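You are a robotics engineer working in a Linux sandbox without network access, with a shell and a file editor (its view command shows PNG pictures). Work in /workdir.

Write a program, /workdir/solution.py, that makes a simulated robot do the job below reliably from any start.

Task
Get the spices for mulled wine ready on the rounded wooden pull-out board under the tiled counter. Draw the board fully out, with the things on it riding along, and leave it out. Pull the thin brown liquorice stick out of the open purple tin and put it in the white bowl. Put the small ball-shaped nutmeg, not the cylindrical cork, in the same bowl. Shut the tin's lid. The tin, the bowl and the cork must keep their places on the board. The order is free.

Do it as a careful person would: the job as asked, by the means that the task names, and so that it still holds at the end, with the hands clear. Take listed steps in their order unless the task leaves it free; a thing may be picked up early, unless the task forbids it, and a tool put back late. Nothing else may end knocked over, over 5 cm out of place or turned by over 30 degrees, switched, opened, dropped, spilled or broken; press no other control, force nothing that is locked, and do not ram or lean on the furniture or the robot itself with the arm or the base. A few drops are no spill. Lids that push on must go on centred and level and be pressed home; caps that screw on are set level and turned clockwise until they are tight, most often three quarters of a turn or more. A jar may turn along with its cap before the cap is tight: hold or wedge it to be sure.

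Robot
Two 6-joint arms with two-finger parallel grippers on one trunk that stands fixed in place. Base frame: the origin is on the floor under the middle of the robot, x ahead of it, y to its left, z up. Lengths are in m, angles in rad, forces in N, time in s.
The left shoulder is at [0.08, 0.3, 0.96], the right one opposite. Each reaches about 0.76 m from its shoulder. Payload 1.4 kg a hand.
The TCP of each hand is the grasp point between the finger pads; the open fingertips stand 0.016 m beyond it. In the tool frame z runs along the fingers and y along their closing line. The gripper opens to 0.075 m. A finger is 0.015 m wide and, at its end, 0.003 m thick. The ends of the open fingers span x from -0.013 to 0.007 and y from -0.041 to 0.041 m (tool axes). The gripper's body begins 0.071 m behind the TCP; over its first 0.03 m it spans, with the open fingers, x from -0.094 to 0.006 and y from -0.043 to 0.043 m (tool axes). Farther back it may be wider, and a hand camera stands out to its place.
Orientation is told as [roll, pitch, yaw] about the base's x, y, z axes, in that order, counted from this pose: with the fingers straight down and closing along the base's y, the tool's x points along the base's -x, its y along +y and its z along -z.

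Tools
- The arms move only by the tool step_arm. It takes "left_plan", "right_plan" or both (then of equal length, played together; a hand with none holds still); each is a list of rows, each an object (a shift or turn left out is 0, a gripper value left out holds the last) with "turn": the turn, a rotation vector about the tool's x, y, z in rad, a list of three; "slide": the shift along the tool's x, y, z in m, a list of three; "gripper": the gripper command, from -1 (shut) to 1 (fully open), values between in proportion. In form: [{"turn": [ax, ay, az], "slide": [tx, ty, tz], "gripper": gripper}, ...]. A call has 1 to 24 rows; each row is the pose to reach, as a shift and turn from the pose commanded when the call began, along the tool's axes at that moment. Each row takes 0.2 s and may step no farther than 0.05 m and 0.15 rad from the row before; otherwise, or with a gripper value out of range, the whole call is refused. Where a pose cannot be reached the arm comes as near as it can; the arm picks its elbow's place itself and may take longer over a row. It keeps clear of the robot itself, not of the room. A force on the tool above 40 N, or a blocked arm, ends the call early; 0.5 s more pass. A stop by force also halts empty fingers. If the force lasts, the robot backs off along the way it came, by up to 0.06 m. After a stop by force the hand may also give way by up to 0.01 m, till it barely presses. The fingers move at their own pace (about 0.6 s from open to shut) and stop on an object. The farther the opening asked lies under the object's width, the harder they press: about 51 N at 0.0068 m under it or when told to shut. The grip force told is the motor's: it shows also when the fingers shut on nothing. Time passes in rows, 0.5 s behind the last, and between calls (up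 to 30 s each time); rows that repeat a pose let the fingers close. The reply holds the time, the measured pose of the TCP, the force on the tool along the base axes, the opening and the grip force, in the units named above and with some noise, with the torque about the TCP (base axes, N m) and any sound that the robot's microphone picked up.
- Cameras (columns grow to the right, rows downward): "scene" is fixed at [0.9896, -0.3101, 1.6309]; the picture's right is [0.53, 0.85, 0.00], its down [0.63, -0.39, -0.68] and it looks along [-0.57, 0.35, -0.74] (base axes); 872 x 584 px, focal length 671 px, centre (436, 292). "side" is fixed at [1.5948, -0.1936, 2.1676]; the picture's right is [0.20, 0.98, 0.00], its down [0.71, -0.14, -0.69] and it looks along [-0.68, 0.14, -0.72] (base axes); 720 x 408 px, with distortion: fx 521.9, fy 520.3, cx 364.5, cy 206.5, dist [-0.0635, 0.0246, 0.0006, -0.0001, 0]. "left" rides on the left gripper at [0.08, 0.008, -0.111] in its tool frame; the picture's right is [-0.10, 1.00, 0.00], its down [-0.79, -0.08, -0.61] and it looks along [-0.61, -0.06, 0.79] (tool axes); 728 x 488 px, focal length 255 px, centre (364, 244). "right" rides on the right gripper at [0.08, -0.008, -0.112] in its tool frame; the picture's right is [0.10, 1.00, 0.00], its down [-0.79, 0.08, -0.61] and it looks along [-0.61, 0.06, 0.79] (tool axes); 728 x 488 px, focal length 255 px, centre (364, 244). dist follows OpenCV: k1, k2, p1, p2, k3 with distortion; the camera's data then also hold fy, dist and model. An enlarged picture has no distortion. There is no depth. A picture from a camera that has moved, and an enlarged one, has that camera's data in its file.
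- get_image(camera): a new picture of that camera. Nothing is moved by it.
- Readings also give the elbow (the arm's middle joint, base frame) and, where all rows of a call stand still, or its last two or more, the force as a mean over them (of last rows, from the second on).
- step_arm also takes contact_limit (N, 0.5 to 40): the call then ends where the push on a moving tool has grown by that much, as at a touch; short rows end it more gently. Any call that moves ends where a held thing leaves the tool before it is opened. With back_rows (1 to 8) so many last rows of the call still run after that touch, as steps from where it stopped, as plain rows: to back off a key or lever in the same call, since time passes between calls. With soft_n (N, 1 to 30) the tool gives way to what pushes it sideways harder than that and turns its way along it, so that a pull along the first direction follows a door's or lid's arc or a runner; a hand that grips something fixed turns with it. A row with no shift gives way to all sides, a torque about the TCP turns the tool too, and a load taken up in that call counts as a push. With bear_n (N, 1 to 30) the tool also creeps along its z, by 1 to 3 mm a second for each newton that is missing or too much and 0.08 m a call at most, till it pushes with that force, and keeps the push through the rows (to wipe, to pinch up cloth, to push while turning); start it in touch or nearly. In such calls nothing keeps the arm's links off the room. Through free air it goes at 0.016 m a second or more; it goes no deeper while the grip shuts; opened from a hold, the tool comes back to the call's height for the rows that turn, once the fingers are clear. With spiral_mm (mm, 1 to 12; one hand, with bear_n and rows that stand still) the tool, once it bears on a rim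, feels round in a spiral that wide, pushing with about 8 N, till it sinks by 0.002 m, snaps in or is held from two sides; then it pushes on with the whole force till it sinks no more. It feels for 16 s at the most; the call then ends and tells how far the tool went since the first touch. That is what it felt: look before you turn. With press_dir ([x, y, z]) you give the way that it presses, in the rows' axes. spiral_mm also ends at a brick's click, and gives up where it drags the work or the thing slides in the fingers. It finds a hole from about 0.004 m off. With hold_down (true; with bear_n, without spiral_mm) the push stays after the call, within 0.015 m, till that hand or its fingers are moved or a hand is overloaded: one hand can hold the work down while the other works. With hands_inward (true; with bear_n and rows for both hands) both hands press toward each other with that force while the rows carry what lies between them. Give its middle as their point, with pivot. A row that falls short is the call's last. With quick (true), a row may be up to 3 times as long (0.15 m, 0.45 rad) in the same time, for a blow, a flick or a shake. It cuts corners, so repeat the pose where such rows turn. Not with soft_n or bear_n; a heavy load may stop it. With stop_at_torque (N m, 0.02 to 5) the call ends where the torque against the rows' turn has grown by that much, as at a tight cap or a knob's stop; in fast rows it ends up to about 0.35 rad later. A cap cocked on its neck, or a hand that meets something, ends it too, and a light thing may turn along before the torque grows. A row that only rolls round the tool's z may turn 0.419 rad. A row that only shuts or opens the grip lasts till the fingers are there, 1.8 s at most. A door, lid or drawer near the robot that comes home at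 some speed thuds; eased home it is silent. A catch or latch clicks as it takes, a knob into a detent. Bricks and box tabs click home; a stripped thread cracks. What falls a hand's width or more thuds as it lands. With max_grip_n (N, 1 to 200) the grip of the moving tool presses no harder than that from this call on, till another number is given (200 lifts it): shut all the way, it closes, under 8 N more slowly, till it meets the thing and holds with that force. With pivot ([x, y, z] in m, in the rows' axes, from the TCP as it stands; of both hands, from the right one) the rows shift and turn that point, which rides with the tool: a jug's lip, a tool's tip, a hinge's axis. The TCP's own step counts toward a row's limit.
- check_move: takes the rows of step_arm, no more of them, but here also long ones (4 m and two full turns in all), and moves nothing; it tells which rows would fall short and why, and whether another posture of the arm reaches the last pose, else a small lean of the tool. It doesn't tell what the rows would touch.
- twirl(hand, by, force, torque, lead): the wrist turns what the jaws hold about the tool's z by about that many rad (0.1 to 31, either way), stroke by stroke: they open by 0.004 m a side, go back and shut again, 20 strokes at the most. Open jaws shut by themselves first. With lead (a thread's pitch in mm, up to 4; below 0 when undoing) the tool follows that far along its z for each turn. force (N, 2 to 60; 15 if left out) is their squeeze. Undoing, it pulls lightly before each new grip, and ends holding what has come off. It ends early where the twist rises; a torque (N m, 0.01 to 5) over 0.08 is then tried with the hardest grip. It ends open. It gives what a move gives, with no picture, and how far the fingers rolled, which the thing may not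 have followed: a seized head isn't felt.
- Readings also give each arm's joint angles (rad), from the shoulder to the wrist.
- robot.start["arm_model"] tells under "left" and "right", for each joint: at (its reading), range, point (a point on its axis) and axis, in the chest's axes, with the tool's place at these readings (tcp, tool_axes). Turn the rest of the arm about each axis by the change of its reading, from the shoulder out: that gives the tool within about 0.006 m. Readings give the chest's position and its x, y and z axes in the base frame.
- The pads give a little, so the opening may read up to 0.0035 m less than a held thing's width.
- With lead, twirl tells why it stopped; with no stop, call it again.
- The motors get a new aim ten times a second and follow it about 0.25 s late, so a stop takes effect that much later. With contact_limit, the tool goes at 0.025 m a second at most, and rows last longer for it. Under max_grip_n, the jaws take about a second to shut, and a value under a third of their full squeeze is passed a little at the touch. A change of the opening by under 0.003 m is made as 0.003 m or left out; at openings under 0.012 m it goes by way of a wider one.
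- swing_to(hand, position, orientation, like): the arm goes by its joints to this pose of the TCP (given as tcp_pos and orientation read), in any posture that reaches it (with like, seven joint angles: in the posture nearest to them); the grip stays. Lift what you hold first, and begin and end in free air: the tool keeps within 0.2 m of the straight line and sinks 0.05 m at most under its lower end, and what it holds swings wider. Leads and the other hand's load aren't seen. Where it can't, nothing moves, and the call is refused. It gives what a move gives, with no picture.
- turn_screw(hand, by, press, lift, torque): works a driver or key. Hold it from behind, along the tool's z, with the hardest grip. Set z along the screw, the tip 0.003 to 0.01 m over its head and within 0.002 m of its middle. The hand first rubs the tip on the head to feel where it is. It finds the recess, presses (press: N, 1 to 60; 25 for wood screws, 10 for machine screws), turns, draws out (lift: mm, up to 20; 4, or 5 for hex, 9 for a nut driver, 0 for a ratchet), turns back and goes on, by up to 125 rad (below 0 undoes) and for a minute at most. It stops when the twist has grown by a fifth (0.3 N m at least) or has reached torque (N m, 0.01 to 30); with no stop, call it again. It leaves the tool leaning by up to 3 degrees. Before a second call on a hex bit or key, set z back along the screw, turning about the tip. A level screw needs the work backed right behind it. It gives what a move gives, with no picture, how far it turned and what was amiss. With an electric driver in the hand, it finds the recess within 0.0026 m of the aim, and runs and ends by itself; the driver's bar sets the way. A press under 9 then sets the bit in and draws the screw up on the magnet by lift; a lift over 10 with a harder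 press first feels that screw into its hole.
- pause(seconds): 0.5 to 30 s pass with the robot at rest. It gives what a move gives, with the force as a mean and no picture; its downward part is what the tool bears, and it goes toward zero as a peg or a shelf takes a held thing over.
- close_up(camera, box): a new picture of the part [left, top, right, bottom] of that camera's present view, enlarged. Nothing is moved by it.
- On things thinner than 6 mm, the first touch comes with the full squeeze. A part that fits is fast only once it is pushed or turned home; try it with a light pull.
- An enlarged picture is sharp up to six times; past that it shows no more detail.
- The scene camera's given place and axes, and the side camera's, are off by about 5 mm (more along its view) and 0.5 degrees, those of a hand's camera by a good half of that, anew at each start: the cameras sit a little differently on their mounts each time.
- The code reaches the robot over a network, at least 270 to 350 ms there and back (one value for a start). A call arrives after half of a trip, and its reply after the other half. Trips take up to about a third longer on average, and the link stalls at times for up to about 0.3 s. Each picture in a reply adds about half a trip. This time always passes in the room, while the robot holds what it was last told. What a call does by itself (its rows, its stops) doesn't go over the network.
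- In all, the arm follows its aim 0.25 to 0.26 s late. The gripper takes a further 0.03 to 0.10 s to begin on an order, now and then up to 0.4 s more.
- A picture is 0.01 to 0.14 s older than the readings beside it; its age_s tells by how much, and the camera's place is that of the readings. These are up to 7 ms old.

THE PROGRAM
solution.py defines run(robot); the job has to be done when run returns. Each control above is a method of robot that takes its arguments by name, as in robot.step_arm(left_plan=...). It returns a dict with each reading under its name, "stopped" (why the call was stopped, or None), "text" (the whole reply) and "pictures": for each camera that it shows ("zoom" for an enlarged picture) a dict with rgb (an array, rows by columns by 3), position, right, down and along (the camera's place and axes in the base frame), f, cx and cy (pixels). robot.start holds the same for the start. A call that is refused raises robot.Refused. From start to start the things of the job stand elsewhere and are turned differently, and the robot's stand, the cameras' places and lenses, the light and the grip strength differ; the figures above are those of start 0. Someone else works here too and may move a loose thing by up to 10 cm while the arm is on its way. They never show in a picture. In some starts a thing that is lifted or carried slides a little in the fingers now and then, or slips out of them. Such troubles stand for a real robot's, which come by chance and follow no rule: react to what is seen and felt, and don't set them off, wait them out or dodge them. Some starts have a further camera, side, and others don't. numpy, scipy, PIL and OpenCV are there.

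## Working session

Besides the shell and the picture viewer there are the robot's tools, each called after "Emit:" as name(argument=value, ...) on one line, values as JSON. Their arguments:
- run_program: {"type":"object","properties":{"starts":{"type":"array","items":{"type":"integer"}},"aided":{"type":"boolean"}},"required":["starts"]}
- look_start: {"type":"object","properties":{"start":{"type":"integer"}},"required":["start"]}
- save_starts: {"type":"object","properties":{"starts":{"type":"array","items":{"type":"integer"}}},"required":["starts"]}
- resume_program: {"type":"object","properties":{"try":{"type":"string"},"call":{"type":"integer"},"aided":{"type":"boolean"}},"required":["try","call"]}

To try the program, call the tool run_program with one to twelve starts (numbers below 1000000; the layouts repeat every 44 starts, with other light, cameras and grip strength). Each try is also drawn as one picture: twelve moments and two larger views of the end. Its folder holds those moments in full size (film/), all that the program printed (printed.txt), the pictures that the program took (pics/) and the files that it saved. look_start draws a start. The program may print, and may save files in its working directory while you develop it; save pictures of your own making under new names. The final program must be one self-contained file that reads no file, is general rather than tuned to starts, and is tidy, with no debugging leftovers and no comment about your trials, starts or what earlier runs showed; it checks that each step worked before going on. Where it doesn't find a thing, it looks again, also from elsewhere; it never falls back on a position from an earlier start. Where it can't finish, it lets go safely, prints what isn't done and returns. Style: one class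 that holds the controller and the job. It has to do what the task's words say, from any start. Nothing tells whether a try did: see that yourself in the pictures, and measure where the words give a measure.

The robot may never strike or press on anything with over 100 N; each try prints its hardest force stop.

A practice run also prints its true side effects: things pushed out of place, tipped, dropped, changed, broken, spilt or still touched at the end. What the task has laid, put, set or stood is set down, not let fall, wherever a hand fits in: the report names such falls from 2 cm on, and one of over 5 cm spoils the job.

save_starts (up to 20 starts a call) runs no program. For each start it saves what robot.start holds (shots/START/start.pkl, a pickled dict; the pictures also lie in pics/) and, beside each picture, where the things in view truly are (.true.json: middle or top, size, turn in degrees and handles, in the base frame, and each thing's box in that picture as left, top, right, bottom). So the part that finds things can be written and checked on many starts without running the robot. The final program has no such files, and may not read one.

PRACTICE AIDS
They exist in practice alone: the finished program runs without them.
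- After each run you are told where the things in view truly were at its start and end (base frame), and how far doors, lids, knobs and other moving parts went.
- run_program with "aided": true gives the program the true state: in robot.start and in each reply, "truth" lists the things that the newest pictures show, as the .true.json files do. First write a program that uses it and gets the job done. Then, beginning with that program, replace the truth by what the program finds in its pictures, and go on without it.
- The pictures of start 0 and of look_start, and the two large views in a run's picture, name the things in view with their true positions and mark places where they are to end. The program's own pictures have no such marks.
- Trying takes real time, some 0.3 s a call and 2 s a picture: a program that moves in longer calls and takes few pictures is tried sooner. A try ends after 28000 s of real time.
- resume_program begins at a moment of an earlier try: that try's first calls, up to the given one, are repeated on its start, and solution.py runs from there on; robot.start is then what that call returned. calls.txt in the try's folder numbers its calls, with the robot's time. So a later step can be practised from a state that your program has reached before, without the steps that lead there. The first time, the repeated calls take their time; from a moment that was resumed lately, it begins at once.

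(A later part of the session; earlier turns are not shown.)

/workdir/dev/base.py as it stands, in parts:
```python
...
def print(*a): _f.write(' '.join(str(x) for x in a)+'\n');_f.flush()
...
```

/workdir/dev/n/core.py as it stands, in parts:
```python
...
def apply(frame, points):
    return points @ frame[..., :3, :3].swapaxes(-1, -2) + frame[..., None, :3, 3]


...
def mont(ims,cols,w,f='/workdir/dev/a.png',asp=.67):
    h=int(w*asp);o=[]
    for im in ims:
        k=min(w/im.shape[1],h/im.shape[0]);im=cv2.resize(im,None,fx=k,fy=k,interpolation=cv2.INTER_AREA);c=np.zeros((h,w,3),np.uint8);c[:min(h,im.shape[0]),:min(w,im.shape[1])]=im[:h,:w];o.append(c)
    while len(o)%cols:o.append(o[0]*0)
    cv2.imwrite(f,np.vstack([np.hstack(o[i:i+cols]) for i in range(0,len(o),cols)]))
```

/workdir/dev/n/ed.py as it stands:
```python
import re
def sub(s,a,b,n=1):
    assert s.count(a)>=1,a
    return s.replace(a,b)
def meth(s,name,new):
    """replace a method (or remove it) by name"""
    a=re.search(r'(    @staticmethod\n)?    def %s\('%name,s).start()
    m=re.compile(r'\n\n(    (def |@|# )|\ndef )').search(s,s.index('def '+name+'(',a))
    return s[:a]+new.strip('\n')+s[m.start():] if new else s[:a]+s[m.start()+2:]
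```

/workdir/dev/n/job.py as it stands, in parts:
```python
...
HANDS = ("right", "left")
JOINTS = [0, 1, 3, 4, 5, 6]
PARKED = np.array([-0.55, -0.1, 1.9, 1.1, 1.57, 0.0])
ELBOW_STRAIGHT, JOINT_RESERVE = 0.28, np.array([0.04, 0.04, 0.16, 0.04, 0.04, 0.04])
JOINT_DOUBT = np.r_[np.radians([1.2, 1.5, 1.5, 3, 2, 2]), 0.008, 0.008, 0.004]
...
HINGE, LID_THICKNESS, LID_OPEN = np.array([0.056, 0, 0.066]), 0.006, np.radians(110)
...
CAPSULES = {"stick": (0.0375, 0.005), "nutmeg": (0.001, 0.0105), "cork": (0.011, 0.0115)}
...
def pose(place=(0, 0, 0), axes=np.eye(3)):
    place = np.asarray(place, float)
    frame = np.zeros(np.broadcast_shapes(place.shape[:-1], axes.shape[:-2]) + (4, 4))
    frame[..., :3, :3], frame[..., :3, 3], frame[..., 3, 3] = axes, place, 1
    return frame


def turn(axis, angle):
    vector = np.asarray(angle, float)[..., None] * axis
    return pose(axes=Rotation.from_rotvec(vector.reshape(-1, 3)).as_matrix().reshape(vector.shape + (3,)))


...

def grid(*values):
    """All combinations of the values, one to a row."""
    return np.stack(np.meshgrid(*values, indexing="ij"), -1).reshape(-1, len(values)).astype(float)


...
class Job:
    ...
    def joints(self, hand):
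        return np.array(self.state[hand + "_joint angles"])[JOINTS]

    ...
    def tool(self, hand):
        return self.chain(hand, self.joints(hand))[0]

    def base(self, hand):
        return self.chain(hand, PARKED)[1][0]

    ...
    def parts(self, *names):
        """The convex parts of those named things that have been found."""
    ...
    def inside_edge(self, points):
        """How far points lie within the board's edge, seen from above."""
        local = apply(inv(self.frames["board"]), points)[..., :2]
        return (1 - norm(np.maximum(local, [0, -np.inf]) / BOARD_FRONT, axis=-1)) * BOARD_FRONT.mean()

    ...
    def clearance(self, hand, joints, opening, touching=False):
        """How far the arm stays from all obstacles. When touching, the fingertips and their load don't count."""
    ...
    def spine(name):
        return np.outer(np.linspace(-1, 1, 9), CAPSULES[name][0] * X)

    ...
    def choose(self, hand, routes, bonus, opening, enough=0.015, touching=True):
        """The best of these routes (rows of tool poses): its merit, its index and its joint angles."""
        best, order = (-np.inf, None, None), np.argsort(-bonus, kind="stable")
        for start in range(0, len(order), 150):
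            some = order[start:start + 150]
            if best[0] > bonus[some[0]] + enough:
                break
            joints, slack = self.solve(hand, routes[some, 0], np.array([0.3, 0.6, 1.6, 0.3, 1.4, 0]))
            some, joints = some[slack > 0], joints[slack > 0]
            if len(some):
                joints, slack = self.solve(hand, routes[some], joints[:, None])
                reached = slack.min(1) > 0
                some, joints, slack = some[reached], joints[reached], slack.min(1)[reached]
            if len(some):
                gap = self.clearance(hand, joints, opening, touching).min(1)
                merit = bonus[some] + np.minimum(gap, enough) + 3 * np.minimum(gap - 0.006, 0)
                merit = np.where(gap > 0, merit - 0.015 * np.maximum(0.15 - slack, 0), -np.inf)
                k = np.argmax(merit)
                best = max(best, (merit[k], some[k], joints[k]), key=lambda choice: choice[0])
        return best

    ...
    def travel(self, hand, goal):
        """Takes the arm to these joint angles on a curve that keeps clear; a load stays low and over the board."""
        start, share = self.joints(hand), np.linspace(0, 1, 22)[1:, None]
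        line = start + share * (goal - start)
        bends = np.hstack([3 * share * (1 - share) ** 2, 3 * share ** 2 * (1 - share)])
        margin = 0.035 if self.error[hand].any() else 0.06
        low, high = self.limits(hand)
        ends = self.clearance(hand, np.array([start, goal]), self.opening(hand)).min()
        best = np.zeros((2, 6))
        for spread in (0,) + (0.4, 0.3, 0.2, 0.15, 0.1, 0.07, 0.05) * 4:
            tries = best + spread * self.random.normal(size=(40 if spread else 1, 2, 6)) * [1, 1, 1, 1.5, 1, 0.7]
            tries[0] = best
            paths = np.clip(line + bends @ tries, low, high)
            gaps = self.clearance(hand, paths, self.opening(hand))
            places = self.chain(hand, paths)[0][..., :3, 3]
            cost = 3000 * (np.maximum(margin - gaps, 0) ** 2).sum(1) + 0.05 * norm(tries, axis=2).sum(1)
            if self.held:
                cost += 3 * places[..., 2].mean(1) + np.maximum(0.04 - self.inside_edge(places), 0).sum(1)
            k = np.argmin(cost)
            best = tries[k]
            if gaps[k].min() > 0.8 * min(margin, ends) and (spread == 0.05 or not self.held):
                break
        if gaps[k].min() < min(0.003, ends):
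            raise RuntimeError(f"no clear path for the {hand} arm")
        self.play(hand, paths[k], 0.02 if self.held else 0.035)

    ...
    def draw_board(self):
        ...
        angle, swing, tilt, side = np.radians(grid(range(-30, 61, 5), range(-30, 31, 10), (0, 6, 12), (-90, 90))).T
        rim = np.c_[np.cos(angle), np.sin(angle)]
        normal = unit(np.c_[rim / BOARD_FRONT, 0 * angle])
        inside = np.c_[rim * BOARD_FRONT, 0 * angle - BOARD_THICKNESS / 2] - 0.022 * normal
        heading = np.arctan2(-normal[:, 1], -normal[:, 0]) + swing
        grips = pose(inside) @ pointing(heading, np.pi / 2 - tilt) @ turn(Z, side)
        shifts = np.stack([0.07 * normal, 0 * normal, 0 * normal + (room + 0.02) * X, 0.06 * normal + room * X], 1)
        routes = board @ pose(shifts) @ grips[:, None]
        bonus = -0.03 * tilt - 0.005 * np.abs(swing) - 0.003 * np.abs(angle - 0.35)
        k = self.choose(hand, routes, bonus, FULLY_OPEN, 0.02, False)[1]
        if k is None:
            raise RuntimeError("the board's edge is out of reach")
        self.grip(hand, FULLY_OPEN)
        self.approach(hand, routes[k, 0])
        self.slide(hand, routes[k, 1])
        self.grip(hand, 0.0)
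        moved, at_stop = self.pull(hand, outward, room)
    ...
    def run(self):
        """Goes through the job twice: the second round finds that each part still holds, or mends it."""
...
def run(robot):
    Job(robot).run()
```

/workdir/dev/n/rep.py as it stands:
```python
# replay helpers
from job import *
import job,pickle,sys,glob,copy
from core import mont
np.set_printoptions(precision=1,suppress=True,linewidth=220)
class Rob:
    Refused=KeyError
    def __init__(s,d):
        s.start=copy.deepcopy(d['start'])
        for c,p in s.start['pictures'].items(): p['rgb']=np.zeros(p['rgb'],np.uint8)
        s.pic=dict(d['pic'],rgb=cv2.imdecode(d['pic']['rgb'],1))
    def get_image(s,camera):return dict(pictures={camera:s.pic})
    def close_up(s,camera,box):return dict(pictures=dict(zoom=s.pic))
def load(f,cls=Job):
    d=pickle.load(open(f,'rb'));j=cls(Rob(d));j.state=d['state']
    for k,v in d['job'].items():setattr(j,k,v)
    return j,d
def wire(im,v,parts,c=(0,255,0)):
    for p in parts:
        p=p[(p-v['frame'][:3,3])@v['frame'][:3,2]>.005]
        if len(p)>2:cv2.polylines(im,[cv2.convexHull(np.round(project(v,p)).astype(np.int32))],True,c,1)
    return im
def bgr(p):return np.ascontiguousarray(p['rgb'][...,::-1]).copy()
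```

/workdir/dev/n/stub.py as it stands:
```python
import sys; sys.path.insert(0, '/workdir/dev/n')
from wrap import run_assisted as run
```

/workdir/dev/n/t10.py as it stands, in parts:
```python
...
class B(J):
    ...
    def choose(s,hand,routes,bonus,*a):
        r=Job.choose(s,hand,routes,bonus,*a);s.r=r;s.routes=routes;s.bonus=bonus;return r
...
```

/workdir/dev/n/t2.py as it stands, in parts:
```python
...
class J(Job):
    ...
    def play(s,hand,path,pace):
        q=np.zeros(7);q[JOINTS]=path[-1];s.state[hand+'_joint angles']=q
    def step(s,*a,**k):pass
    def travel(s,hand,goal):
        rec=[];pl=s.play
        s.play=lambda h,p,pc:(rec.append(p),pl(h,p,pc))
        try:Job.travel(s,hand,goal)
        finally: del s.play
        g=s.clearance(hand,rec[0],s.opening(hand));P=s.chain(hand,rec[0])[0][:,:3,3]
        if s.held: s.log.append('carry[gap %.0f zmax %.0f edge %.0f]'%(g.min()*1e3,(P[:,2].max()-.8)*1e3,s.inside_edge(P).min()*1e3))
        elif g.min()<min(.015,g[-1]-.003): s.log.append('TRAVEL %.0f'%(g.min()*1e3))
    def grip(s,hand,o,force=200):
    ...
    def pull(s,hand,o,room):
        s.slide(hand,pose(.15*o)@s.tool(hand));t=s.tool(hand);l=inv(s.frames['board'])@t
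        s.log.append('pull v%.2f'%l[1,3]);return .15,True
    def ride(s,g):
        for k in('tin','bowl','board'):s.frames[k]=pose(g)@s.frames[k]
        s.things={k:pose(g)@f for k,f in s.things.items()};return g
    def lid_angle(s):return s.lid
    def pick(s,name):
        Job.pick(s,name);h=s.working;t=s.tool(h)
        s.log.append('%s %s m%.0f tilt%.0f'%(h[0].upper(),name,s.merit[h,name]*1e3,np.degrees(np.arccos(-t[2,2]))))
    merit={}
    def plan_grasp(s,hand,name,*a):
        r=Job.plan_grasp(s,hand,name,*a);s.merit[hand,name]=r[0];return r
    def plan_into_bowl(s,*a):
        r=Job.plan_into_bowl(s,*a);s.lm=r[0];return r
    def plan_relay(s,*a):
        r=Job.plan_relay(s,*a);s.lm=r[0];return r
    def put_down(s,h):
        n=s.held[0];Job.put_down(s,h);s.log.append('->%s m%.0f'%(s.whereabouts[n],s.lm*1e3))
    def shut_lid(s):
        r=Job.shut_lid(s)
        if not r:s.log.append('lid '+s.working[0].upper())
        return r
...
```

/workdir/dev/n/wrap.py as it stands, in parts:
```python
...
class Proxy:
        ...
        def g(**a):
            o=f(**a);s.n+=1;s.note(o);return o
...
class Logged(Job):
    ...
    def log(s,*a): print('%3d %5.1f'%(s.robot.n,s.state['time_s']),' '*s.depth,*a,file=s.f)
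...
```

```bash
cd /workdir; cp dev/n/stub.py solution.py; cd dev/n; cp job.py job_v2.py; python3 - <<'E'
s=open('t2.py').read()
s=s.replace("q=np.zeros(7);q[JOINTS]=path[-1]","s.el=min(s.el,np.array(path)[:,2].min());s.j5=min(s.j5,np.sin(np.array(path)[:,4]).min());q=np.zeros(7);q[JOINTS]=path[-1]")
s=s.replace("    merit={}\n","    merit={};el=9;j5=9\n    def e(s):\n        r=' e%.2f'%s.el+(' J5=%.2f'%s.j5 if s.j5<.45 else '');s.el=s.j5=9;return r\n")
s=s.replace("'pull v%.2f'%l[1,3])","'pull v%.2f'%l[1,3]+s.e())").replace("np.degrees(np.arccos(-t[2,2]))))","np.degrees(np.arccos(-t[2,2])))+s.e())").replace("s.lm*1e3))","s.lm*1e3)+s.e())").replace("s.working[0].upper())","s.working[0].upper()+s.e())")
s=s.replace("if s.held: s.log.append('carry","if s.held and (g.min()<.012 or P[:,2].max()>1): s.log.append('carry").replace("elif g.min()<min(.015","elif not s.held and g.min()<min(.015")
open('t2.py','w').write(s)
E
export OMP_NUM_THREADS=1 OPENBLAS_NUM_THREADS=1; (python3 t2.py $(seq 0 15) > o1.txt &  python3 t2.py $(seq 16 31) > o2.txt; wait); cat o1.txt o2.txt | grep -v '^Done'
```

```text
0 pull v-0.00 e0.73 J5=0.28 | L stick m10 tilt21 e1.22 J5=0.27 | ->board m4 e0.80 | lid R e0.66 | R nutmeg m12 tilt22 e1.11 | ->bowl m15 e0.81 | R stick m3 tilt21 e0.57 | ->bowl m11 e0.55 15s
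1 pull v0.17 e0.55 | L stick m7 tilt28 e0.55 J5=0.36 | ->board m15 e0.29 | lid R e0.96 | R nutmeg m12 tilt21 e0.96 | ->bowl m13 e0.85 | R stick m12 tilt29 e0.61 | ->bowl m13 e0.46 8s
2 pull v0.15 e0.52 J5=0.11 | L stick m11 tilt21 e1.32 J5=0.17 | carry[gap 25 zmax 273 edge 37] | ->bowl m8 e0.56 | lid R e0.63 | R nutmeg m12 tilt22 e1.13 | ->bowl m12 e1.33 7s
3 pull v0.03 e0.74 J5=0.17 | L stick m6 tilt34 e0.70 J5=0.27 | ->board m11 e0.75 | lid R e0.63 | R nutmeg m12 tilt22 e0.62 | ->bowl m9 e0.64 | R stick m8 tilt32 e0.42 | ->bowl m10 e0.66 8s
4 pull v-0.00 e0.77 J5=0.22 | L stick m7 tilt28 e0.59 J5=0.20 | ->board m19 e0.49 | lid R e0.77 | R nutmeg m12 tilt21 e0.97 | ->bowl m15 e0.80 | R stick m14 tilt14 e0.64 | ->bowl m5 e0.64 8s
5 pull v0.15 e0.53 J5=0.32 | R stick m9 tilt21 e0.75 J5=0.20 | carry[gap 30 zmax 206 edge 53] | ->bowl m14 e0.71 | lid R e0.76 | R nutmeg m12 tilt22 e1.42 | ->bowl m9 e1.18 6s
6 pull v0.03 e0.75 J5=0.21 | L stick m5 tilt28 e0.60 J5=0.25 | ->board m19 e0.62 | lid R e0.73 | R nutmeg m11 tilt29 e0.94 | ->bowl m14 e0.61 | R stick m13 tilt22 e0.53 | ->bowl m11 e0.59 8s
7 pull v-0.03 e0.83 | L stick m11 tilt21 e1.01 | ->board m-2 e0.49 | lid R e0.64 | R nutmeg m12 tilt22 e0.54 | ->bowl m12 e0.79 | L stick m15 tilt21 e0.58 | ->board m12 e0.42 | R stick m15 tilt21 e0.49 | ->bowl m8 e0.72 14s
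8 pull v-0.00 e0.55 J5=0.39 | L stick m8 tilt21 e0.71 J5=0.27 | ->board m19 e0.77 | lid R e0.84 | R nutmeg m12 tilt21 e1.03 | ->bowl m15 e0.99 | R stick m14 tilt14 e0.66 | ->bowl m10 e0.39 7s
9 pull v0.12 e0.60 J5=0.32 | L stick m10 tilt21 e1.32 J5=0.20 | ->board m-0 e0.60 | lid R e0.71 | R nutmeg m11 tilt28 e1.15 | ->bowl m15 e1.40 | R stick m-1 tilt21 e0.77 | ->bowl m11 e0.76 13s
10 pull v0.15 e0.61 J5=0.45 | R stick m10 tilt21 e0.68 J5=0.34 | ->bowl m14 e0.38 | lid R e0.60 | R nutmeg m12 tilt22 e1.35 | ->bowl m9 e0.86 5s
11 pull v0.17 e0.76 J5=0.29 | R stick m9 tilt21 e0.75 J5=0.16 | carry[gap 19 zmax 291 edge 85] | ->bowl m14 e0.81 | lid R e0.71 | R nutmeg m12 tilt22 e1.39 | ->bowl m8 e1.06 5s
12 pull v0.12 e0.55 J5=0.14 | L stick m11 tilt21 e1.20 J5=0.20 | ->board m-1 e0.65 | lid R e0.71 | R nutmeg m12 tilt22 e1.16 | ->bowl m14 e1.11 | R stick m-3 tilt21 e0.73 | ->bowl m11 e0.80 13s
13 pull v0.03 e0.49 J5=0.21 | L stick m7 tilt28 e0.64 J5=0.25 | ->board m18 e0.68 | lid R e0.80 | R nutmeg m11 tilt28 e1.00 | ->bowl m15 e0.90 | R stick m13 tilt22 e0.61 | ->bowl m11 e0.68 7s
14 pull v0.15 e0.57 | L stick m10 tilt21 e0.55 | ->board m16 e0.32 | lid R e0.85 | R nutmeg m12 tilt22 e1.04 | ->bowl m14 e0.94 | R stick m15 tilt21 e0.63 | ->bowl m11 e0.48 7s
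15 pull v0.15 e0.56 J5=0.29 | L stick m11 tilt21 e1.34 J5=0.17 | ->board m14 e1.20 | lid R e0.61 | R nutmeg m11 tilt28 e1.37 | ->bowl m15 e1.63 | R stick m9 tilt32 e0.83 | ->bowl m11 e0.87 8s
16 pull v0.15 e0.51 J5=0.11 | L stick m11 tilt21 e1.44 J5=0.17 | carry[gap 22 zmax 230 edge 23] | ->bowl m14 e0.54 | lid R e0.57 | R nutmeg m11 tilt28 e1.12 | carry[gap 33 zmax 240 edge 21] | ->bowl m8 e1.32 7s
Not done: stick in the bowl
17 pull v0.15 e0.60 J5=0.37 | L stick m11 tilt21 e0.82 J5=0.24 | ->board m10 e0.53 | lid R e0.79 | R nutmeg m12 tilt22 e0.99 | ->bowl m15 e0.74 | L stick m15 tilt21 e0.81 | ->board m11 e1.40 | L stick m15 tilt21 e1.41 | ->board m11 e1.40 | L stick m15 tilt21 e1.41 | ->board m11 e1.41 | L stick m15 tilt21 e1.41 | ->board m11 e1.41 | L stick m15 tilt21 e1.41 | ->board m11 e1.41 | L stick m15 tilt21 e1.41 | ->board m11 e1.41 | L stick m15 tilt21 e1.41 | ->board m11 e1.38 | L stick m15 tilt21 e1.41 | ->board m11 e1.40 | L stick m15 tilt21 e1.19 | ->board m11 e1.41 | L stick m15 tilt21 e1.41 | ->board m11 e1.41 | L stick m15 tilt21 e1.41 | ->board m11 e1.41 | L stick m15 tilt21 e1.41 | ->board m11 e1.41 | L stick m15 tilt21 e1.41 | ->board m11 e1.40 | L stick m15 tilt21 e1.41 | ->board m11 e1.39 | L stick m15 tilt21 e1.41 | ->board m11 e1.41 | L stick m15 tilt21 e1.41 | ->board m11 e1.41 39s
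18 pull v0.03 e0.49 J5=0.14 | L stick m-7 tilt50 e0.49 J5=0.15 | ->board m14 e0.28 | lid R e1.11 | R nutmeg m11 tilt28 e0.70 | ->bowl m10 e0.88 | R stick m13 tilt21 e0.65 | ->bowl m5 e0.61 9s
19 pull v0.19 e0.46 J5=0.29 | L stick m8 tilt28 e0.76 J5=0.17 | ->board m18 e0.77 | lid R e0.82 | R nutmeg m12 tilt22 e0.79 | ->bowl m14 e0.80 | R stick m13 tilt22 e0.56 | ->bowl m11 e0.73 7s
20 pull v0.05 e0.49 J5=0.18 | L stick m11 tilt21 e1.19 J5=0.21 | carry[gap 19 zmax 270 edge 22] | ->board m19 e0.76 | lid R e0.91 | R nutmeg m12 tilt22 e0.82 | ->bowl m14 e0.82 | R stick m15 tilt21 e0.84 | ->bowl m10 e0.58 7s
21 pull v0.03 e0.58 | L stick m4 tilt34 e0.61 J5=0.35 | ->board m18 e0.68 | lid R e0.88 | R nutmeg m12 tilt22 e0.90 | ->bowl m11 e0.69 | R stick m15 tilt21 e0.39 | ->bowl m7 e0.57 8s
22 pull v0.17 e0.63 J5=0.24 | R stick m8 tilt21 e0.43 J5=0.12 | carry[gap 19 zmax 246 edge 52] | ->bowl m14 e0.47 | lid R e1.08 | R nutmeg m12 tilt22 e1.26 | ->bowl m8 e0.66 5s
23 pull v0.03 e0.58 J5=0.38 | L stick m-4 tilt49 e0.64 J5=0.27 | ->board m15 e0.55 | lid R e0.77 | R nutmeg m12 tilt22 e0.78 | ->bowl m8 e0.42 | R stick m12 tilt29 e0.28 | carry[gap 33 zmax 220 edge 66] | ->bowl m8 e0.64 8s
24 pull v0.15 e0.70 | L stick m11 tilt21 e1.13 | ->board m6 e0.88 | lid R e0.94 | R nutmeg m11 tilt28 e1.13 | carry[gap 38 zmax 226 edge 35] | ->bowl m15 e1.29 | L stick m15 tilt21 e1.23 | ->board m14 e0.63 | R stick m15 tilt21 e0.73 | ->bowl m11 e0.66 13s
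25 pull v0.10 e0.58 | L stick m11 tilt21 e1.26 J5=0.37 | ->board m-2 e0.79 | lid R e0.85 | R nutmeg m12 tilt22 e0.63 | ->bowl m15 e0.60 | L stick m15 tilt21 e0.67 | carry[gap 12 zmax 215 edge 31] | ->board m10 e0.71 | R stick m15 tilt21 e0.57 | ->bowl m11 e0.81 12s
26 pull v-0.00 e0.69 J5=0.40 | L stick m8 tilt28 e0.62 J5=0.30 | ->board m15 e0.68 | lid R e0.95 | R nutmeg m12 tilt22 e0.95 | ->bowl m12 e0.60 | R stick m10 tilt21 e0.28 | ->bowl m13 e0.38 7s
27 pull v0.03 e0.96 | L stick m-8 tilt46 e0.50 J5=0.35 | ->board m20 e0.63 | lid R e1.08 | R nutmeg m12 tilt21 e0.63 | ->bowl m13 e0.67 | R stick m15 tilt21 e0.50 | ->bowl m8 e0.77 7s
28 pull v0.15 e0.57 J5=0.29 | L stick m10 tilt21 e1.30 J5=0.17 | carry[gap 16 zmax 240 edge 36] | ->bowl m6 e0.58 | lid R e0.60 | R nutmeg m10 tilt34 e1.14 | ->bowl m12 e1.33 7s
29 pull v0.03 e0.70 J5=0.21 | L stick m5 tilt34 e0.60 J5=0.25 | ->board m20 e0.71 | lid R e1.20 | R nutmeg m12 tilt22 e0.88 | ->bowl m14 e0.74 | R stick m13 tilt14 e0.55 | ->bowl m4 e0.84 7s
30 pull v0.10 e0.57 | L stick m11 tilt21 e1.27 J5=0.38 | ->board m-2 e0.79 | lid R e0.84 | R nutmeg m12 tilt22 e0.62 | ->bowl m15 e0.88 | L stick m15 tilt21 e0.81 | ->board m10 e0.73 | R stick m15 tilt21 e0.62 | ->bowl m11 e0.62 10s
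31 pull v0.03 e0.48 J5=0.38 | L stick m-10 tilt46 e0.49 J5=0.27 | ->board m16 e0.50 | lid R e0.68 | R nutmeg m12 tilt22 e0.67 | ->bowl m6 e0.47 | R stick m10 tilt26 e0.48 | ->bowl m5 e0.61 7s
```

```bash
cd /workdir/dev/n; python3 - <<'E'
from ed import *
s=open('job.py').read()
s=sub(s,'''def grid(*values):''','''def strain(joints):
    """How near an arm is to a stretched elbow or a straight wrist, where its friction reads as a large force."""
    return np.maximum(ELBOW_BENT - joints[..., 2], 0) + np.maximum(0.4 - np.sin(joints[..., 4]), 0)


def grid(*values):''')
s=sub(s,"ELBOW_STRAIGHT, JOINT_RESERVE = 0.28, np.array([0.04, 0.04, 0.16, 0.04, 0.04, 0.04])","ELBOW_STRAIGHT, ELBOW_BENT = 0.28, 0.8\nJOINT_RESERVE = np.array([0.04, 0.04, 0.16, 0.04, 0.15, 0.04])")
s=sub(s,'''                merit = np.where(gap > 0, merit - 0.015 * np.maximum(0.15 - slack, 0), -np.inf)
''','''                merit -= 0.015 * np.maximum(0.15 - slack, 0) + 1.5 * enough * strain(joints).max(1)
                merit[gap <= 0] = -np.inf
''')
s=sub(s,'''            if self.held:
                cost += 3 *''','''            cost += 0.5 * strain(paths).sum(1)
            if self.held:
                cost += 3 *''')
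s=sub(s,"bonus = -0.03 * tilt - 0.005","bonus = -0.015 * tilt - 0.005")
open('job.py','w').write(s)
E
export OMP_NUM_THREADS=1 OPENBLAS_NUM_THREADS=1; (python3 t2.py $(seq 0 15) > o1.txt &  python3 t2.py $(seq 16 31) > o2.txt; wait); cat o1.txt o2.txt | grep -v '^Done' | cut -c1-330
```

```text
0 pull v0.17 e0.77 | L stick m10 tilt21 e1.22 J5=0.44 | ->board m2 e0.80 | lid R e0.85 | R nutmeg m12 tilt22 e1.09 | ->bowl m15 e0.82 | R stick m1 tilt21 e0.69 | ->bowl m11 e0.83 14s
1 pull v0.00 e0.86 | L stick m5 tilt34 e0.88 | ->board m16 e1.01 | lid R e0.96 | R nutmeg m12 tilt21 e0.96 | ->bowl m13 e0.85 | R stick m10 tilt26 e0.80 | carry[gap 32 zmax 239 edge 69] | ->bowl m13 e0.84 7s
2 pull v0.12 e0.88 | L stick m11 tilt21 e1.32 J5=0.43 | carry[gap 19 zmax 253 edge 21] | ->bowl m6 e0.79 | lid R e0.78 | R nutmeg m12 tilt22 e1.16 | ->bowl m9 e0.97 7s
3 pull v0.03 e0.99 | L stick m5 tilt34 e0.82 | carry[gap 23 zmax 251 edge 39] | ->board m11 e0.80 | lid R e0.91 | R nutmeg m12 tilt22 e0.90 | ->bowl m6 e0.94 | R stick m15 tilt21 e0.88 | ->bowl m2 e0.57 8s
4 pull v-0.00 e0.78 | L stick m6 tilt34 e0.79 | ->board m19 e0.92 | lid R e1.25 | R nutmeg m12 tilt21 e0.97 | ->bowl m15 e0.80 | R stick m13 tilt22 e0.84 | ->bowl m10 e0.96 7s
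5 pull v0.12 e0.90 | R stick m8 tilt21 e0.75 J5=0.45 | carry[gap 30 zmax 277 edge 54] | ->bowl m14 e0.80 | lid R e0.76 | R nutmeg m12 tilt22 e1.42 | ->bowl m9 e1.18 5s
6 pull v0.03 e1.12 | L stick m4 tilt34 e0.79 J5=0.45 | ->board m19 e0.80 | lid R e1.23 | R nutmeg m11 tilt29 e0.94 | ->bowl m13 e0.99 | R stick m14 tilt14 e0.91 | ->bowl m7 e0.90 8s
7 pull v-0.03 e0.83 | L stick m11 tilt21 e1.01 | ->board m-4 e0.80 | lid R e0.86 | R nutmeg m12 tilt22 e1.10 | carry[gap 34 zmax 225 edge 35] | ->bowl m12 e0.79 | L stick m15 tilt21 e0.80 | ->board m9 e0.83 | R stick m14 tilt21 e0.95 | ->bowl m8 e0.85 15s
8 pull v0.03 e0.84 | L stick m8 tilt28 e0.90 | ->board m19 e0.95 | lid R e0.84 | R nutmeg m12 tilt21 e1.03 | ->bowl m15 e0.99 | R stick m13 tilt21 e0.92 | ->bowl m10 e0.79 9s
9 pull v0.15 e0.75 | L stick m10 tilt21 e1.32 | ->board m-1 e0.93 | lid R e0.96 | R nutmeg m11 tilt28 e1.15 | ->bowl m15 e1.40 | L stick m15 tilt21 e1.11 | ->board m13 e0.93 | R stick m15 tilt21 e0.98 | ->bowl m11 e0.86 16s
10 pull v0.15 e0.61 J5=0.45 | R stick m8 tilt28 e0.74 J5=0.34 | ->bowl m14 e0.83 | lid R e1.20 | R nutmeg m12 tilt22 e1.40 | ->bowl m9 e0.89 6s
11 pull v0.17 e0.85 | R stick m8 tilt21 e0.75 J5=0.35 | carry[gap 19 zmax 291 edge 85] | ->bowl m14 e0.81 | lid R e0.71 | R nutmeg m12 tilt22 e1.39 | ->bowl m8 e1.06 6s
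12 pull v0.10 e0.87 J5=0.37 | L stick m11 tilt21 e1.20 | carry[gap 11 zmax 185 edge 69] | ->board m3 e0.81 | lid R e0.91 | R nutmeg m12 tilt22 e1.16 | ->bowl m14 e1.11 | R stick m2 tilt21 e0.84 | ->bowl m11 e0.90 14s
13 pull v0.03 e0.81 | L stick m6 tilt28 e0.80 J5=0.45 | ->board m19 e0.83 | lid R e0.80 | R nutmeg m11 tilt28 e1.00 | ->bowl m15 e0.90 | R stick m13 tilt21 e0.83 | ->bowl m5 e0.95 8s
14 pull v0.15 e0.69 | L stick m8 tilt28 e0.90 | ->board m18 e0.94 | lid R e0.85 | R nutmeg m12 tilt22 e1.04 | ->bowl m14 e0.94 | R stick m12 tilt16 e0.82 | ->bowl m11 e0.84 8s
15 pull v0.12 e1.05 | L stick m11 tilt21 e1.34 J5=0.43 | ->board m14 e1.20 | lid R e1.18 | R nutmeg m11 tilt28 e1.33 | carry[gap 32 zmax 294 edge -6] | ->bowl m15 e1.64 | R stick m9 tilt32 e0.87 | ->bowl m11 e0.96 10s
16 pull v0.12 e0.85 J5=0.34 | L stick m11 tilt21 e1.44 J5=0.43 | carry[gap 20 zmax 233 edge 20] | ->bowl m12 e0.76 | lid R e0.78 | R nutmeg m11 tilt28 e1.12 | ->bowl m10 e1.17 7s
Not done: stick in the bowl
17 pull v0.12 e0.83 | L stick m11 tilt21 e0.82 | ->board m10 e0.87 | lid R e1.26 | R nutmeg m12 tilt22 e0.99 | ->bowl m14 e1.08 | L stick m15 tilt21 e1.09 | ->board m11 e1.40 | L stick m15 tilt21 e1.41 | ->board m11 e1.40 | L stick m15 tilt21 e1.41 | ->board m11 e1.41 | L stick m15 tilt21 e1.41 | ->board m11 e1.41 | L stick m15 
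18 pull v-0.00 e1.00 | L stick m-11 tilt50 e0.59 J5=0.42 | ->board m14 e0.72 | lid R e1.11 | R nutmeg m11 tilt28 e1.13 | ->bowl m10 e0.88 | R stick m12 tilt28 e0.81 | ->bowl m8 e0.85 8s
19 pull v-0.00 e0.83 | L stick m8 tilt28 e0.78 | ->board m18 e0.82 | lid R e0.82 | R nutmeg m12 tilt22 e0.87 | ->bowl m14 e0.80 | R stick m11 tilt22 e0.65 | ->bowl m11 e0.83 7s
20 pull v0.05 e0.99 J5=0.32 | L stick m11 tilt21 e1.19 J5=0.41 | carry[gap 19 zmax 268 edge 15] | ->board m19 e0.80 | lid R e0.91 | R nutmeg m12 tilt22 e0.82 | ->bowl m14 e0.83 | R stick m15 tilt21 e0.84 | ->bowl m9 e0.79 8s
21 pull v0.03 e1.18 | L stick m4 tilt39 e0.82 | ->board m18 e0.82 | lid R e0.88 | R nutmeg m12 tilt22 e0.90 | ->bowl m10 e0.80 | R stick m15 tilt21 e0.86 | ->bowl m7 e0.84 9s
22 pull v-0.03 e0.99 | R stick m5 tilt28 e0.67 | carry[gap 19 zmax 221 edge 48] | ->bowl m14 e0.76 | lid R e1.10 | R nutmeg m12 tilt22 e1.26 | ->bowl m7 e0.81 7s
23 pull v-0.00 e1.11 | L stick m-5 tilt46 e0.81 J5=0.40 | ->board m16 e0.82 | lid R e0.99 | R nutmeg m12 tilt22 e1.00 | ->bowl m6 e0.70 | R stick m10 tilt26 e0.76 | carry[gap 29 zmax 285 edge 97] | ->bowl m5 e0.78 9s
24 pull v0.15 e0.74 | L stick m11 tilt21 e1.13 | ->board m5 e0.88 | lid R e0.94 | R nutmeg m11 tilt28 e1.13 | carry[gap 38 zmax 226 edge 35] | ->bowl m15 e1.29 | L stick m15 tilt21 e1.23 | ->board m12 e0.92 | R stick m15 tilt21 e0.98 | ->bowl m11 e1.05 15s
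25 pull v0.10 e0.85 | L stick m11 tilt21 e1.26 | ->board m-2 e0.95 | lid R e1.00 | R nutmeg m12 tilt22 e0.87 | ->bowl m14 e1.01 | L stick m15 tilt21 e0.96 | carry[gap 12 zmax 190 edge 31] | ->board m10 e1.12 | R stick m15 tilt21 e0.96 | ->bowl m10 e0.81 13s
26 pull v0.00 e0.85 | L stick m6 tilt28 e0.79 | ->board m16 e0.84 | lid R e0.95 | R nutmeg m12 tilt22 e0.95 | ->bowl m12 e0.87 | R stick m10 tilt26 e0.83 | ->bowl m13 e0.80 8s
27 pull v0.03 e0.96 | L stick m-12 tilt50 e0.71 J5=0.35 | ->board m20 e0.77 | lid R e1.08 | R nutmeg m12 tilt21 e1.02 | ->bowl m12 e0.92 | R stick m15 tilt21 e0.91 | ->bowl m6 e0.80 8s
28 pull v0.12 e0.88 | L stick m10 tilt21 e1.30 J5=0.43 | ->board m-1 e1.25 | lid R e0.97 | R nutmeg m10 tilt34 e1.16 | carry[gap 34 zmax 208 edge 45] | ->bowl m14 e1.46 | L stick m15 tilt21 e1.21 | ->bowl m7 e0.69 14s
29 pull v0.03 e1.09 | L stick m4 tilt39 e0.80 J5=0.45 | ->board m20 e0.87 | lid R e1.20 | R nutmeg m12 tilt22 e0.88 | ->bowl m12 e0.74 | R stick m15 tilt21 e0.69 | ->bowl m7 e0.69 8s
30 pull v0.10 e0.85 | L stick m11 tilt21 e1.27 | ->board m-2 e0.95 | lid R e0.99 | R nutmeg m12 tilt22 e1.10 | ->bowl m15 e0.88 | L stick m15 tilt21 e0.89 | ->board m10 e0.89 | R stick m15 tilt21 e1.09 | ->bowl m10 e0.81 13s
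31 pull v0.03 e1.06 | L stick m-13 tilt50 e0.64 | ->board m16 e0.74 | lid R e0.89 | R nutmeg m12 tilt22 e0.94 | ->bowl m5 e0.83 | R stick m10 tilt26 e0.86 | ->bowl m5 e0.82 8s
```

```bash
cd /workdir/dev/n; cat > t11.py <<'E'
from t2 import *
from core import mont
class D(J):
    def put_down(s,h):
        n=s.held[0];J.put_down(s,h)
        if len(s.marks)<6:s.marks.append((n,s.things[n].copy(),h,s.tool(h)))
    def pick(s,name):
        if len(s.marks)==0:s.first={k:f.copy() for k,f in s.things.items()}
        if len(s.marks)>4:raise KeyboardInterrupt
        J.pick(s,name)
ims=[]
for n in map(int,sys.argv[1:]):
    j=D(n);j.marks=[]
    try:j.run()
    except KeyboardInterrupt:pass
    im=np.full((480,500,3),255,np.uint8);P=lambda p:np.round(np.c_[250-p[:,1]*560,500-p[:,0]*560]).astype(np.int32)
    j.lid=LID_OPEN
    for p,c in zip(j.parts('board','counter','bowl')+j.parts('tin'),[(100,180,230),(0,0,160),(90,90,90),(160,0,160),(220,100,220)]):cv2.polylines(im,[cv2.convexHull(P(p))],True,c,1)
    for k,f in j.first.items():cv2.polylines(im,[P(apply(f,j.spine(k)))],False,(0,60,120),int(CAPSULES[k][1]*1100))
    for i,(k,f,h,t) in enumerate(j.marks):
        cv2.polylines(im,[P(apply(f,j.spine(k)))],False,(0,160,0) if h=='left' else (200,0,0),int(CAPSULES[k][1]*1100));cv2.putText(im,str(i),tuple(int(x) for x in P(f[None,:3,3])[0]+6),0,.5,(0,0,0))
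    for h in HANDS:
        b=tuple(int(x) for x in P(j.base(h)[None])[0]);cv2.circle(im,b,5,(0,0,0),-1)
        for r in(.5,.6):cv2.circle(im,b,int(r*560),(200,200,200))
    cv2.putText(im,str(n),(5,25),0,.8,(0,0,0),2);ims.append(im);print(n,' | '.join(j.log))
mont(ims,3,500)
E
OMP_NUM_THREADS=1 OPENBLAS_NUM_THREADS=1 python3 t11.py 17 9 25 7 0 28 | cut -c1-300
```

```text
17 pull v0.12 e0.83 | L stick m11 tilt21 e0.82 | ->board m10 e0.87 | lid R e1.26 | R nutmeg m12 tilt22 e0.99 | ->bowl m14 e1.08 | L stick m15 tilt21 e1.09 | ->board m11 e1.40 | L stick m15 tilt21 e1.41 | ->board m11 e1.40 | L stick m15 tilt21 e1.41 | ->board m11 e1.41
Done.
9 pull v0.15 e0.75 | L stick m10 tilt21 e1.32 | ->board m-1 e0.93 | lid R e0.96 | R nutmeg m11 tilt28 e1.15 | ->bowl m15 e1.40 | L stick m15 tilt21 e1.11 | ->board m13 e0.93 | R stick m15 tilt21 e0.98 | ->bowl m11 e0.86
Done.
25 pull v0.10 e0.85 | L stick m11 tilt21 e1.26 | ->board m-2 e0.95 | lid R e1.00 | R nutmeg m12 tilt22 e0.87 | ->bowl m14 e1.01 | L stick m15 tilt21 e0.96 | carry[gap 12 zmax 190 edge 31] | ->board m10 e1.12 | R stick m15 tilt21 e0.96 | ->bowl m10 e0.81
Done.
7 pull v-0.03 e0.83 | L stick m11 tilt21 e1.01 | ->board m-4 e0.80 | lid R e0.86 | R nutmeg m12 tilt22 e1.10 | carry[gap 34 zmax 225 edge 35] | ->bowl m12 e0.79 | L stick m15 tilt21 e0.80 | ->board m9 e0.83 | R stick m14 tilt21 e0.95 | ->bowl m8 e0.85
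Done.
0 pull v0.17 e0.77 | L stick m10 tilt21 e1.22 J5=0.44 | ->board m2 e0.80 | lid R e0.85 | R nutmeg m12 tilt22 e1.09 | ->bowl m15 e0.82 | R stick m1 tilt21 e0.69 | ->bowl m11 e0.83
Done.
28 pull v0.12 e0.88 | L stick m10 tilt21 e1.30 J5=0.43 | ->board m-1 e1.25 | lid R e0.97 | R nutmeg m10 tilt34 e1.16 | carry[gap 34 zmax 208 edge 45] | ->bowl m14 e1.46 | L stick m15 tilt21 e1.21 | ->bowl m7 e0.69
```

View /workdir/dev/a.png

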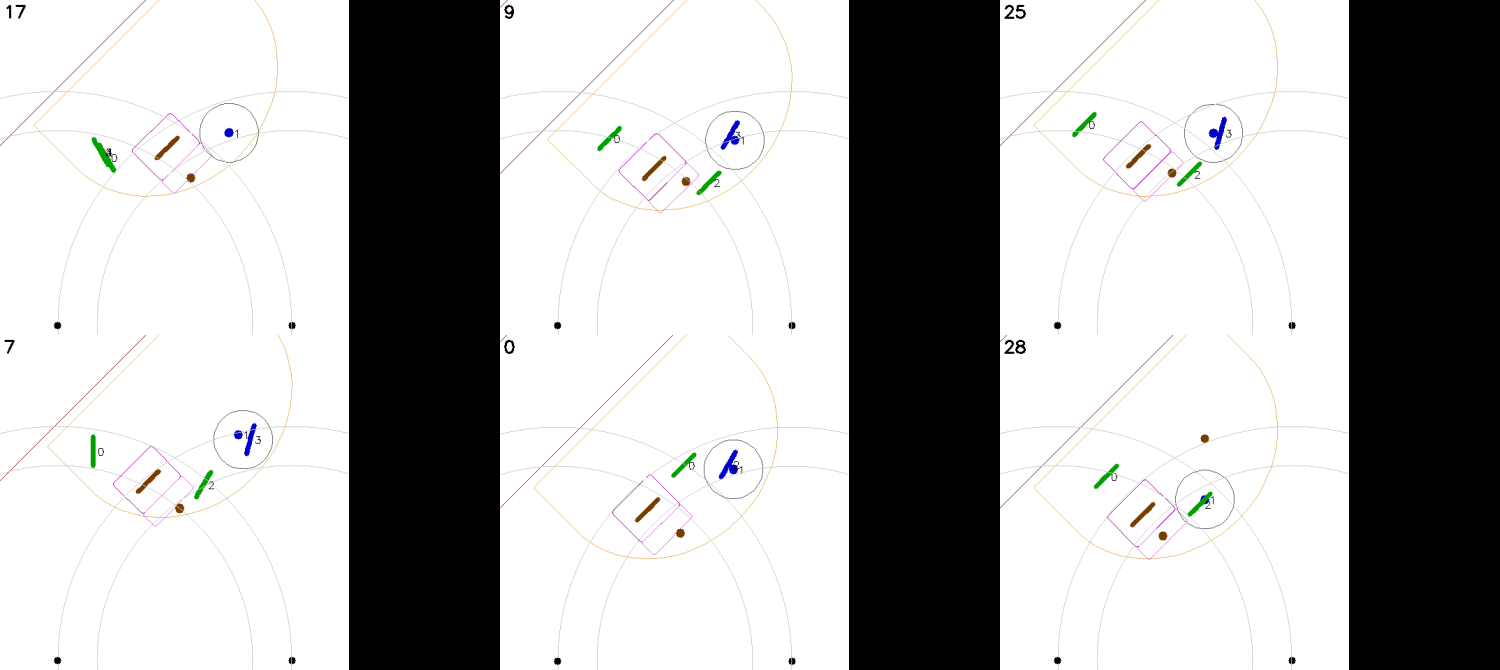

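```bash
cd /workdir/dev/n; cat > t12.py <<'E'
from t2 import *
for n in range(32):
    j=J(n);j.ride(.15*kin.U);o=[]
    for h in HANDS:
        m,r=j.plan_grasp(h,'stick',j.things['stick'],'tin')
        if r is None:o.append(h[0]+' -');continue
        q=j.choose(h,r[None],np.zeros(1),.026)[2];g=j.clearance(h,q,.026,True).min()
        l=inv(j.things['stick'])@r[-1]
        o.append('%s m%.0f gap %.0f e%.2f z%s at %.0f bowl %.0f'%(h[0],m*1e3,g*1e3,q[:,2].min(),l[:3,2].round(2),l[0,3]*1e3,1e3*j.plan_into_bowl(h,'stick',j.things['stick'],r[-1])[0]))
    print(n,j.frames['tin'][:2,3],' | '.join(o))
E
OMP_NUM_THREADS=1 OPENBLAS_NUM_THREADS=1 python3 t12.py
```

```text
0 [0.45  0.074] r m-18 gap 3 e0.53 z[-0.    0.14 -0.99] at 2 bowl 14 | l m10 gap 10 e1.51 z[ 0.36 -0.   -0.93] at -5 bowl -inf
1 [0.575 0.019] r - | l m5 gap 7 e0.96 z[ 0.56  0.   -0.83] at -6 bowl -inf
2 [0.435 0.088] r m-16 gap 3 e0.52 z[ 0.12  0.14 -0.98] at -3 bowl 15 | l m11 gap 11 e1.62 z[ 0.36 -0.   -0.93] at -5 bowl 6
3 [0.601 0.035] r - | l m5 gap 8 e0.87 z[ 0.56  0.   -0.83] at -16 bowl -inf
4 [ 0.555 -0.032] r m-27 gap 1 e0.54 z[ 0.46  0.14 -0.87] at -25 bowl 12 | l m6 gap 8 e0.88 z[ 0.56  0.   -0.83] at -6 bowl -inf
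5 [0.441 0.012] r m8 gap 11 e0.75 z[ 0.36 -0.   -0.93] at -5 bowl 14 | l m11 gap 11 e1.35 z[ 0.36 -0.   -0.93] at -5 bowl -inf
6 [ 0.561 -0.037] r - | l m4 gap 6 e0.79 z[ 0.56  0.   -0.83] at -6 bowl -inf
7 [0.523 0.071] r - | l m11 gap 11 e1.04 z[ 0.36 -0.   -0.93] at -5 bowl -inf
8 [ 0.533 -0.009] r m-28 gap 1 e0.47 z[ 0.35  0.14 -0.92] at -25 bowl 12 | l m8 gap 9 e0.90 z[ 0.47 -0.   -0.88] at -6 bowl -inf
9 [0.467 0.057] r m-17 gap 3 e0.55 z[-0.    0.14 -0.99] at 2 bowl 13 | l m10 gap 10 e1.37 z[ 0.36 -0.   -0.93] at -5 bowl -inf
10 [ 0.49  -0.037] r m8 gap 10 e0.77 z[ 0.47 -0.   -0.88] at -6 bowl 14 | l m10 gap 11 e0.83 z[ 0.36 -0.   -0.93] at -15 bowl -inf
11 [ 0.464 -0.011] r m8 gap 10 e0.75 z[ 0.36 -0.   -0.93] at -5 bowl 14 | l m10 gap 10 e1.11 z[ 0.36 -0.   -0.93] at -5 bowl -inf
12 [0.453 0.07 ] r m-15 gap 4 e0.50 z[-0.12  0.14 -0.98] at 3 bowl 14 | l m11 gap 12 e1.48 z[ 0.36 -0.   -0.93] at -5 bowl -inf
13 [ 0.546 -0.023] r m-28 gap 0 e0.54 z[ 0.46  0.14 -0.87] at -5 bowl 14 | l m6 gap 9 e0.80 z[ 0.47 -0.   -0.88] at -16 bowl -inf
14 [ 0.531 -0.008] r m-23 gap 2 e0.46 z[ 0.35  0.14 -0.92] at -25 bowl 12 | l m8 gap 9 e0.92 z[ 0.47 -0.   -0.88] at -6 bowl -inf
15 [0.45  0.026] r m-1 gap 6 e0.70 z[ 0.35  0.09 -0.93] at -5 bowl 14 | l m11 gap 12 e1.35 z[ 0.36 -0.   -0.93] at -5 bowl -inf
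16 [0.412 0.111] r m-16 gap 4 e0.46 z[ 0.12  0.14 -0.98] at -3 bowl 15 | l m11 gap 12 e1.78 z[ 0.36 -0.   -0.93] at -5 bowl 12
17 [0.518 0.023] r - | l m11 gap 12 e0.84 z[ 0.36 -0.   -0.93] at -5 bowl -inf
18 [ 0.61  -0.098] r - | l m-11 gap 4 e0.60 z[ 0.77  0.   -0.64] at 3 bowl -inf
19 [ 0.54  -0.016] r m-29 gap 1 e0.44 z[ 0.35  0.14 -0.92] at -25 bowl 12 | l m8 gap 9 e0.78 z[ 0.47 -0.   -0.88] at -6 bowl -inf
20 [0.499 0.074] r - | l m11 gap 11 e1.23 z[ 0.36 -0.   -0.93] at -5 bowl -inf
21 [ 0.6   -0.006] r - | l m4 gap 6 e0.85 z[ 0.63 -0.   -0.78] at -7 bowl -inf
22 [ 0.534 -0.081] r m5 gap 9 e0.67 z[ 0.47 -0.   -0.88] at -6 bowl 14 | l m4 gap 6 e1.02 z[ 0.63 -0.   -0.78] at -7 bowl -inf
23 [ 0.625 -0.031] r - | l m-5 gap 4 e0.81 z[ 0.72  0.   -0.69] at -7 bowl -inf
24 [0.487 0.036] r m-17 gap 3 e0.52 z[-0.    0.14 -0.99] at 2 bowl 10 | l m11 gap 12 e1.16 z[ 0.36 -0.   -0.93] at -5 bowl -inf
25 [0.497 0.097] r - | l m11 gap 11 e1.30 z[ 0.36 -0.   -0.93] at -5 bowl -inf
26 [0.578 0.016] r - | l m6 gap 9 e0.79 z[ 0.47 -0.   -0.88] at -26 bowl -inf
27 [ 0.61  -0.086] r - | l m-12 gap 3 e0.72 z[ 0.77  0.   -0.64] at 3 bowl -inf
28 [0.438 0.086] r m-18 gap 3 e0.52 z[ 0.    0.14 -0.99] at -2 bowl 14 | l m10 gap 10 e1.60 z[ 0.36 -0.   -0.93] at -5 bowl 2
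29 [ 0.574 -0.051] r m-31 gap 1 e0.45 z[ 0.46  0.14 -0.87] at -25 bowl 12 | l m4 gap 6 e0.85 z[ 0.63 -0.   -0.78] at -7 bowl -inf
30 [0.496 0.098] r - | l m11 gap 11 e1.31 z[ 0.36 -0.   -0.93] at -5 bowl -inf
31 [ 0.639 -0.044] r - | l m-13 gap 3 e0.65 z[ 0.77  0.   -0.64] at 3 bowl -inf
```

```bash
cd /workdir/dev/n; cat > q3.py <<'E'
from rep import *
import kin
for r in sorted(glob.glob('/workdir/runs/01[346]_*')):
    fs=sorted(glob.glob(r+'/v*.pkl'));o=[]
    for f in (fs[2],fs[-1]):
        j,d=load(f);T=d['T']
        if 'board' not in j.frames or 'pull-out board' not in T: continue
        off=np.r_[j.frames['tin'][:2,3]-T['sweet tin']['centre'][:2],0]
        c=np.array(T['pull-out board']['handles'][0])+off-.277*kin.U
        true=pose(c)@turn(Z,np.radians(-135));a=np.radians([-60,-30,0,30,60])
        o.append(j.inside_edge(apply(true,np.c_[np.cos(a)*.277,np.sin(a)*.315,0*a]))*1e3)
    print(r[-11:],*o)
E
PYTHONPATH=.. python3 q3.py
```

```text
Traceback (most recent call last):
  File "/workdir/dev/n/q3.py", line 1, in <module>
    from rep import *
  File "/workdir/dev/n/rep.py", line 2, in <module>
    from job import *
  File "/workdir/dev/n/job.py", line 7, in <module>
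    import cv2
ModuleNotFoundError: No module named 'cv2'
```

```bash
cd /workdir/dev/n; sed -i 's/^import kin/sys.path.insert(0,"..");import kin/' q3.py; python3 q3.py
```

```text
/013_start1 [0.918 4.313 6.221 6.423 5.19 ] [0.291 5.397 8.732 9.66  8.241]
013_start18 [ 5.71   4.026  0.508 -3.143 -5.223] [ 7.02   4.245 -0.413 -4.939 -7.421]
/013_start2 [-3.169  1.294  4.95   7.254  8.044] [-2.868  1.977  5.834  8.094  8.604]
013_start22 [ 3.748  3.018  1.281 -0.795 -2.462] [ 5.975  6.294  4.7    1.835 -1.318]
/013_start7 [-1.93   2.83   6.157  7.779  7.932] [-1.734  2.898  6.078  7.573  7.658]
/013_start9 [-5.344 -0.873  3.17   6.339  8.449] [-5.38  -0.649  3.596  6.852  8.906]
014_start10 [ 4.231  4.554  2.924  0.49  -1.378] [ 5.032  5.256  3.334  0.499 -1.769]
/014_start3 [ 3.444  3.384  1.271 -1.229 -2.324] [ 4.675  3.878  0.898 -2.356 -3.904]
/014_start4 [ 2.091  1.42   0.403 -0.72  -1.685] [-0.016  0.66   1.194  1.408  1.207]
/014_start5 [-2.855  0.619  3.244  4.966  6.009] [-1.73   2.346  5.108  6.453  6.708]
/014_start6 [ 3.29   3.486  2.076  0.093 -1.271] [ 2.978  3.339  2.134  0.34  -0.903]
/014_start8 [-0.74   2.451  4.464  5.249  5.116] [-0.316  3.943  6.621  7.474  6.79 ]
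016_start11 [3.418 6.721 7.596 6.368 3.981] [ 6.171 10.094 10.634  8.211  4.128]
016_start12 [-1.744  1.203  2.977  3.906  4.594] [-1.144  2.457  4.547  5.361  5.534]
016_start13 [2.15  3.994 3.883 2.684 1.593] [3.113 4.884 4.453 2.78  1.192]
016_start14 [1.556 3.65  4.091 3.4   2.431] [2.608 4.538 4.569 3.338 1.849]
/016_start3 [ 3.433  3.386  1.296 -1.187 -2.285] [ 4.919  5.569  3.568  0.559 -1.522]
/016_start4 [ 2.099  1.438  0.413 -0.721 -1.683] [ 3.067  2.19   0.746 -0.895 -2.314]
/016_start6 [ 3.277  3.452  2.021  0.033 -1.313] [ 3.934  3.642  1.694 -0.719 -2.286]
/016_start8 [-0.923  2.303  4.387  5.265  5.224] [0.598 4.828 7.227 7.629 6.456]
```

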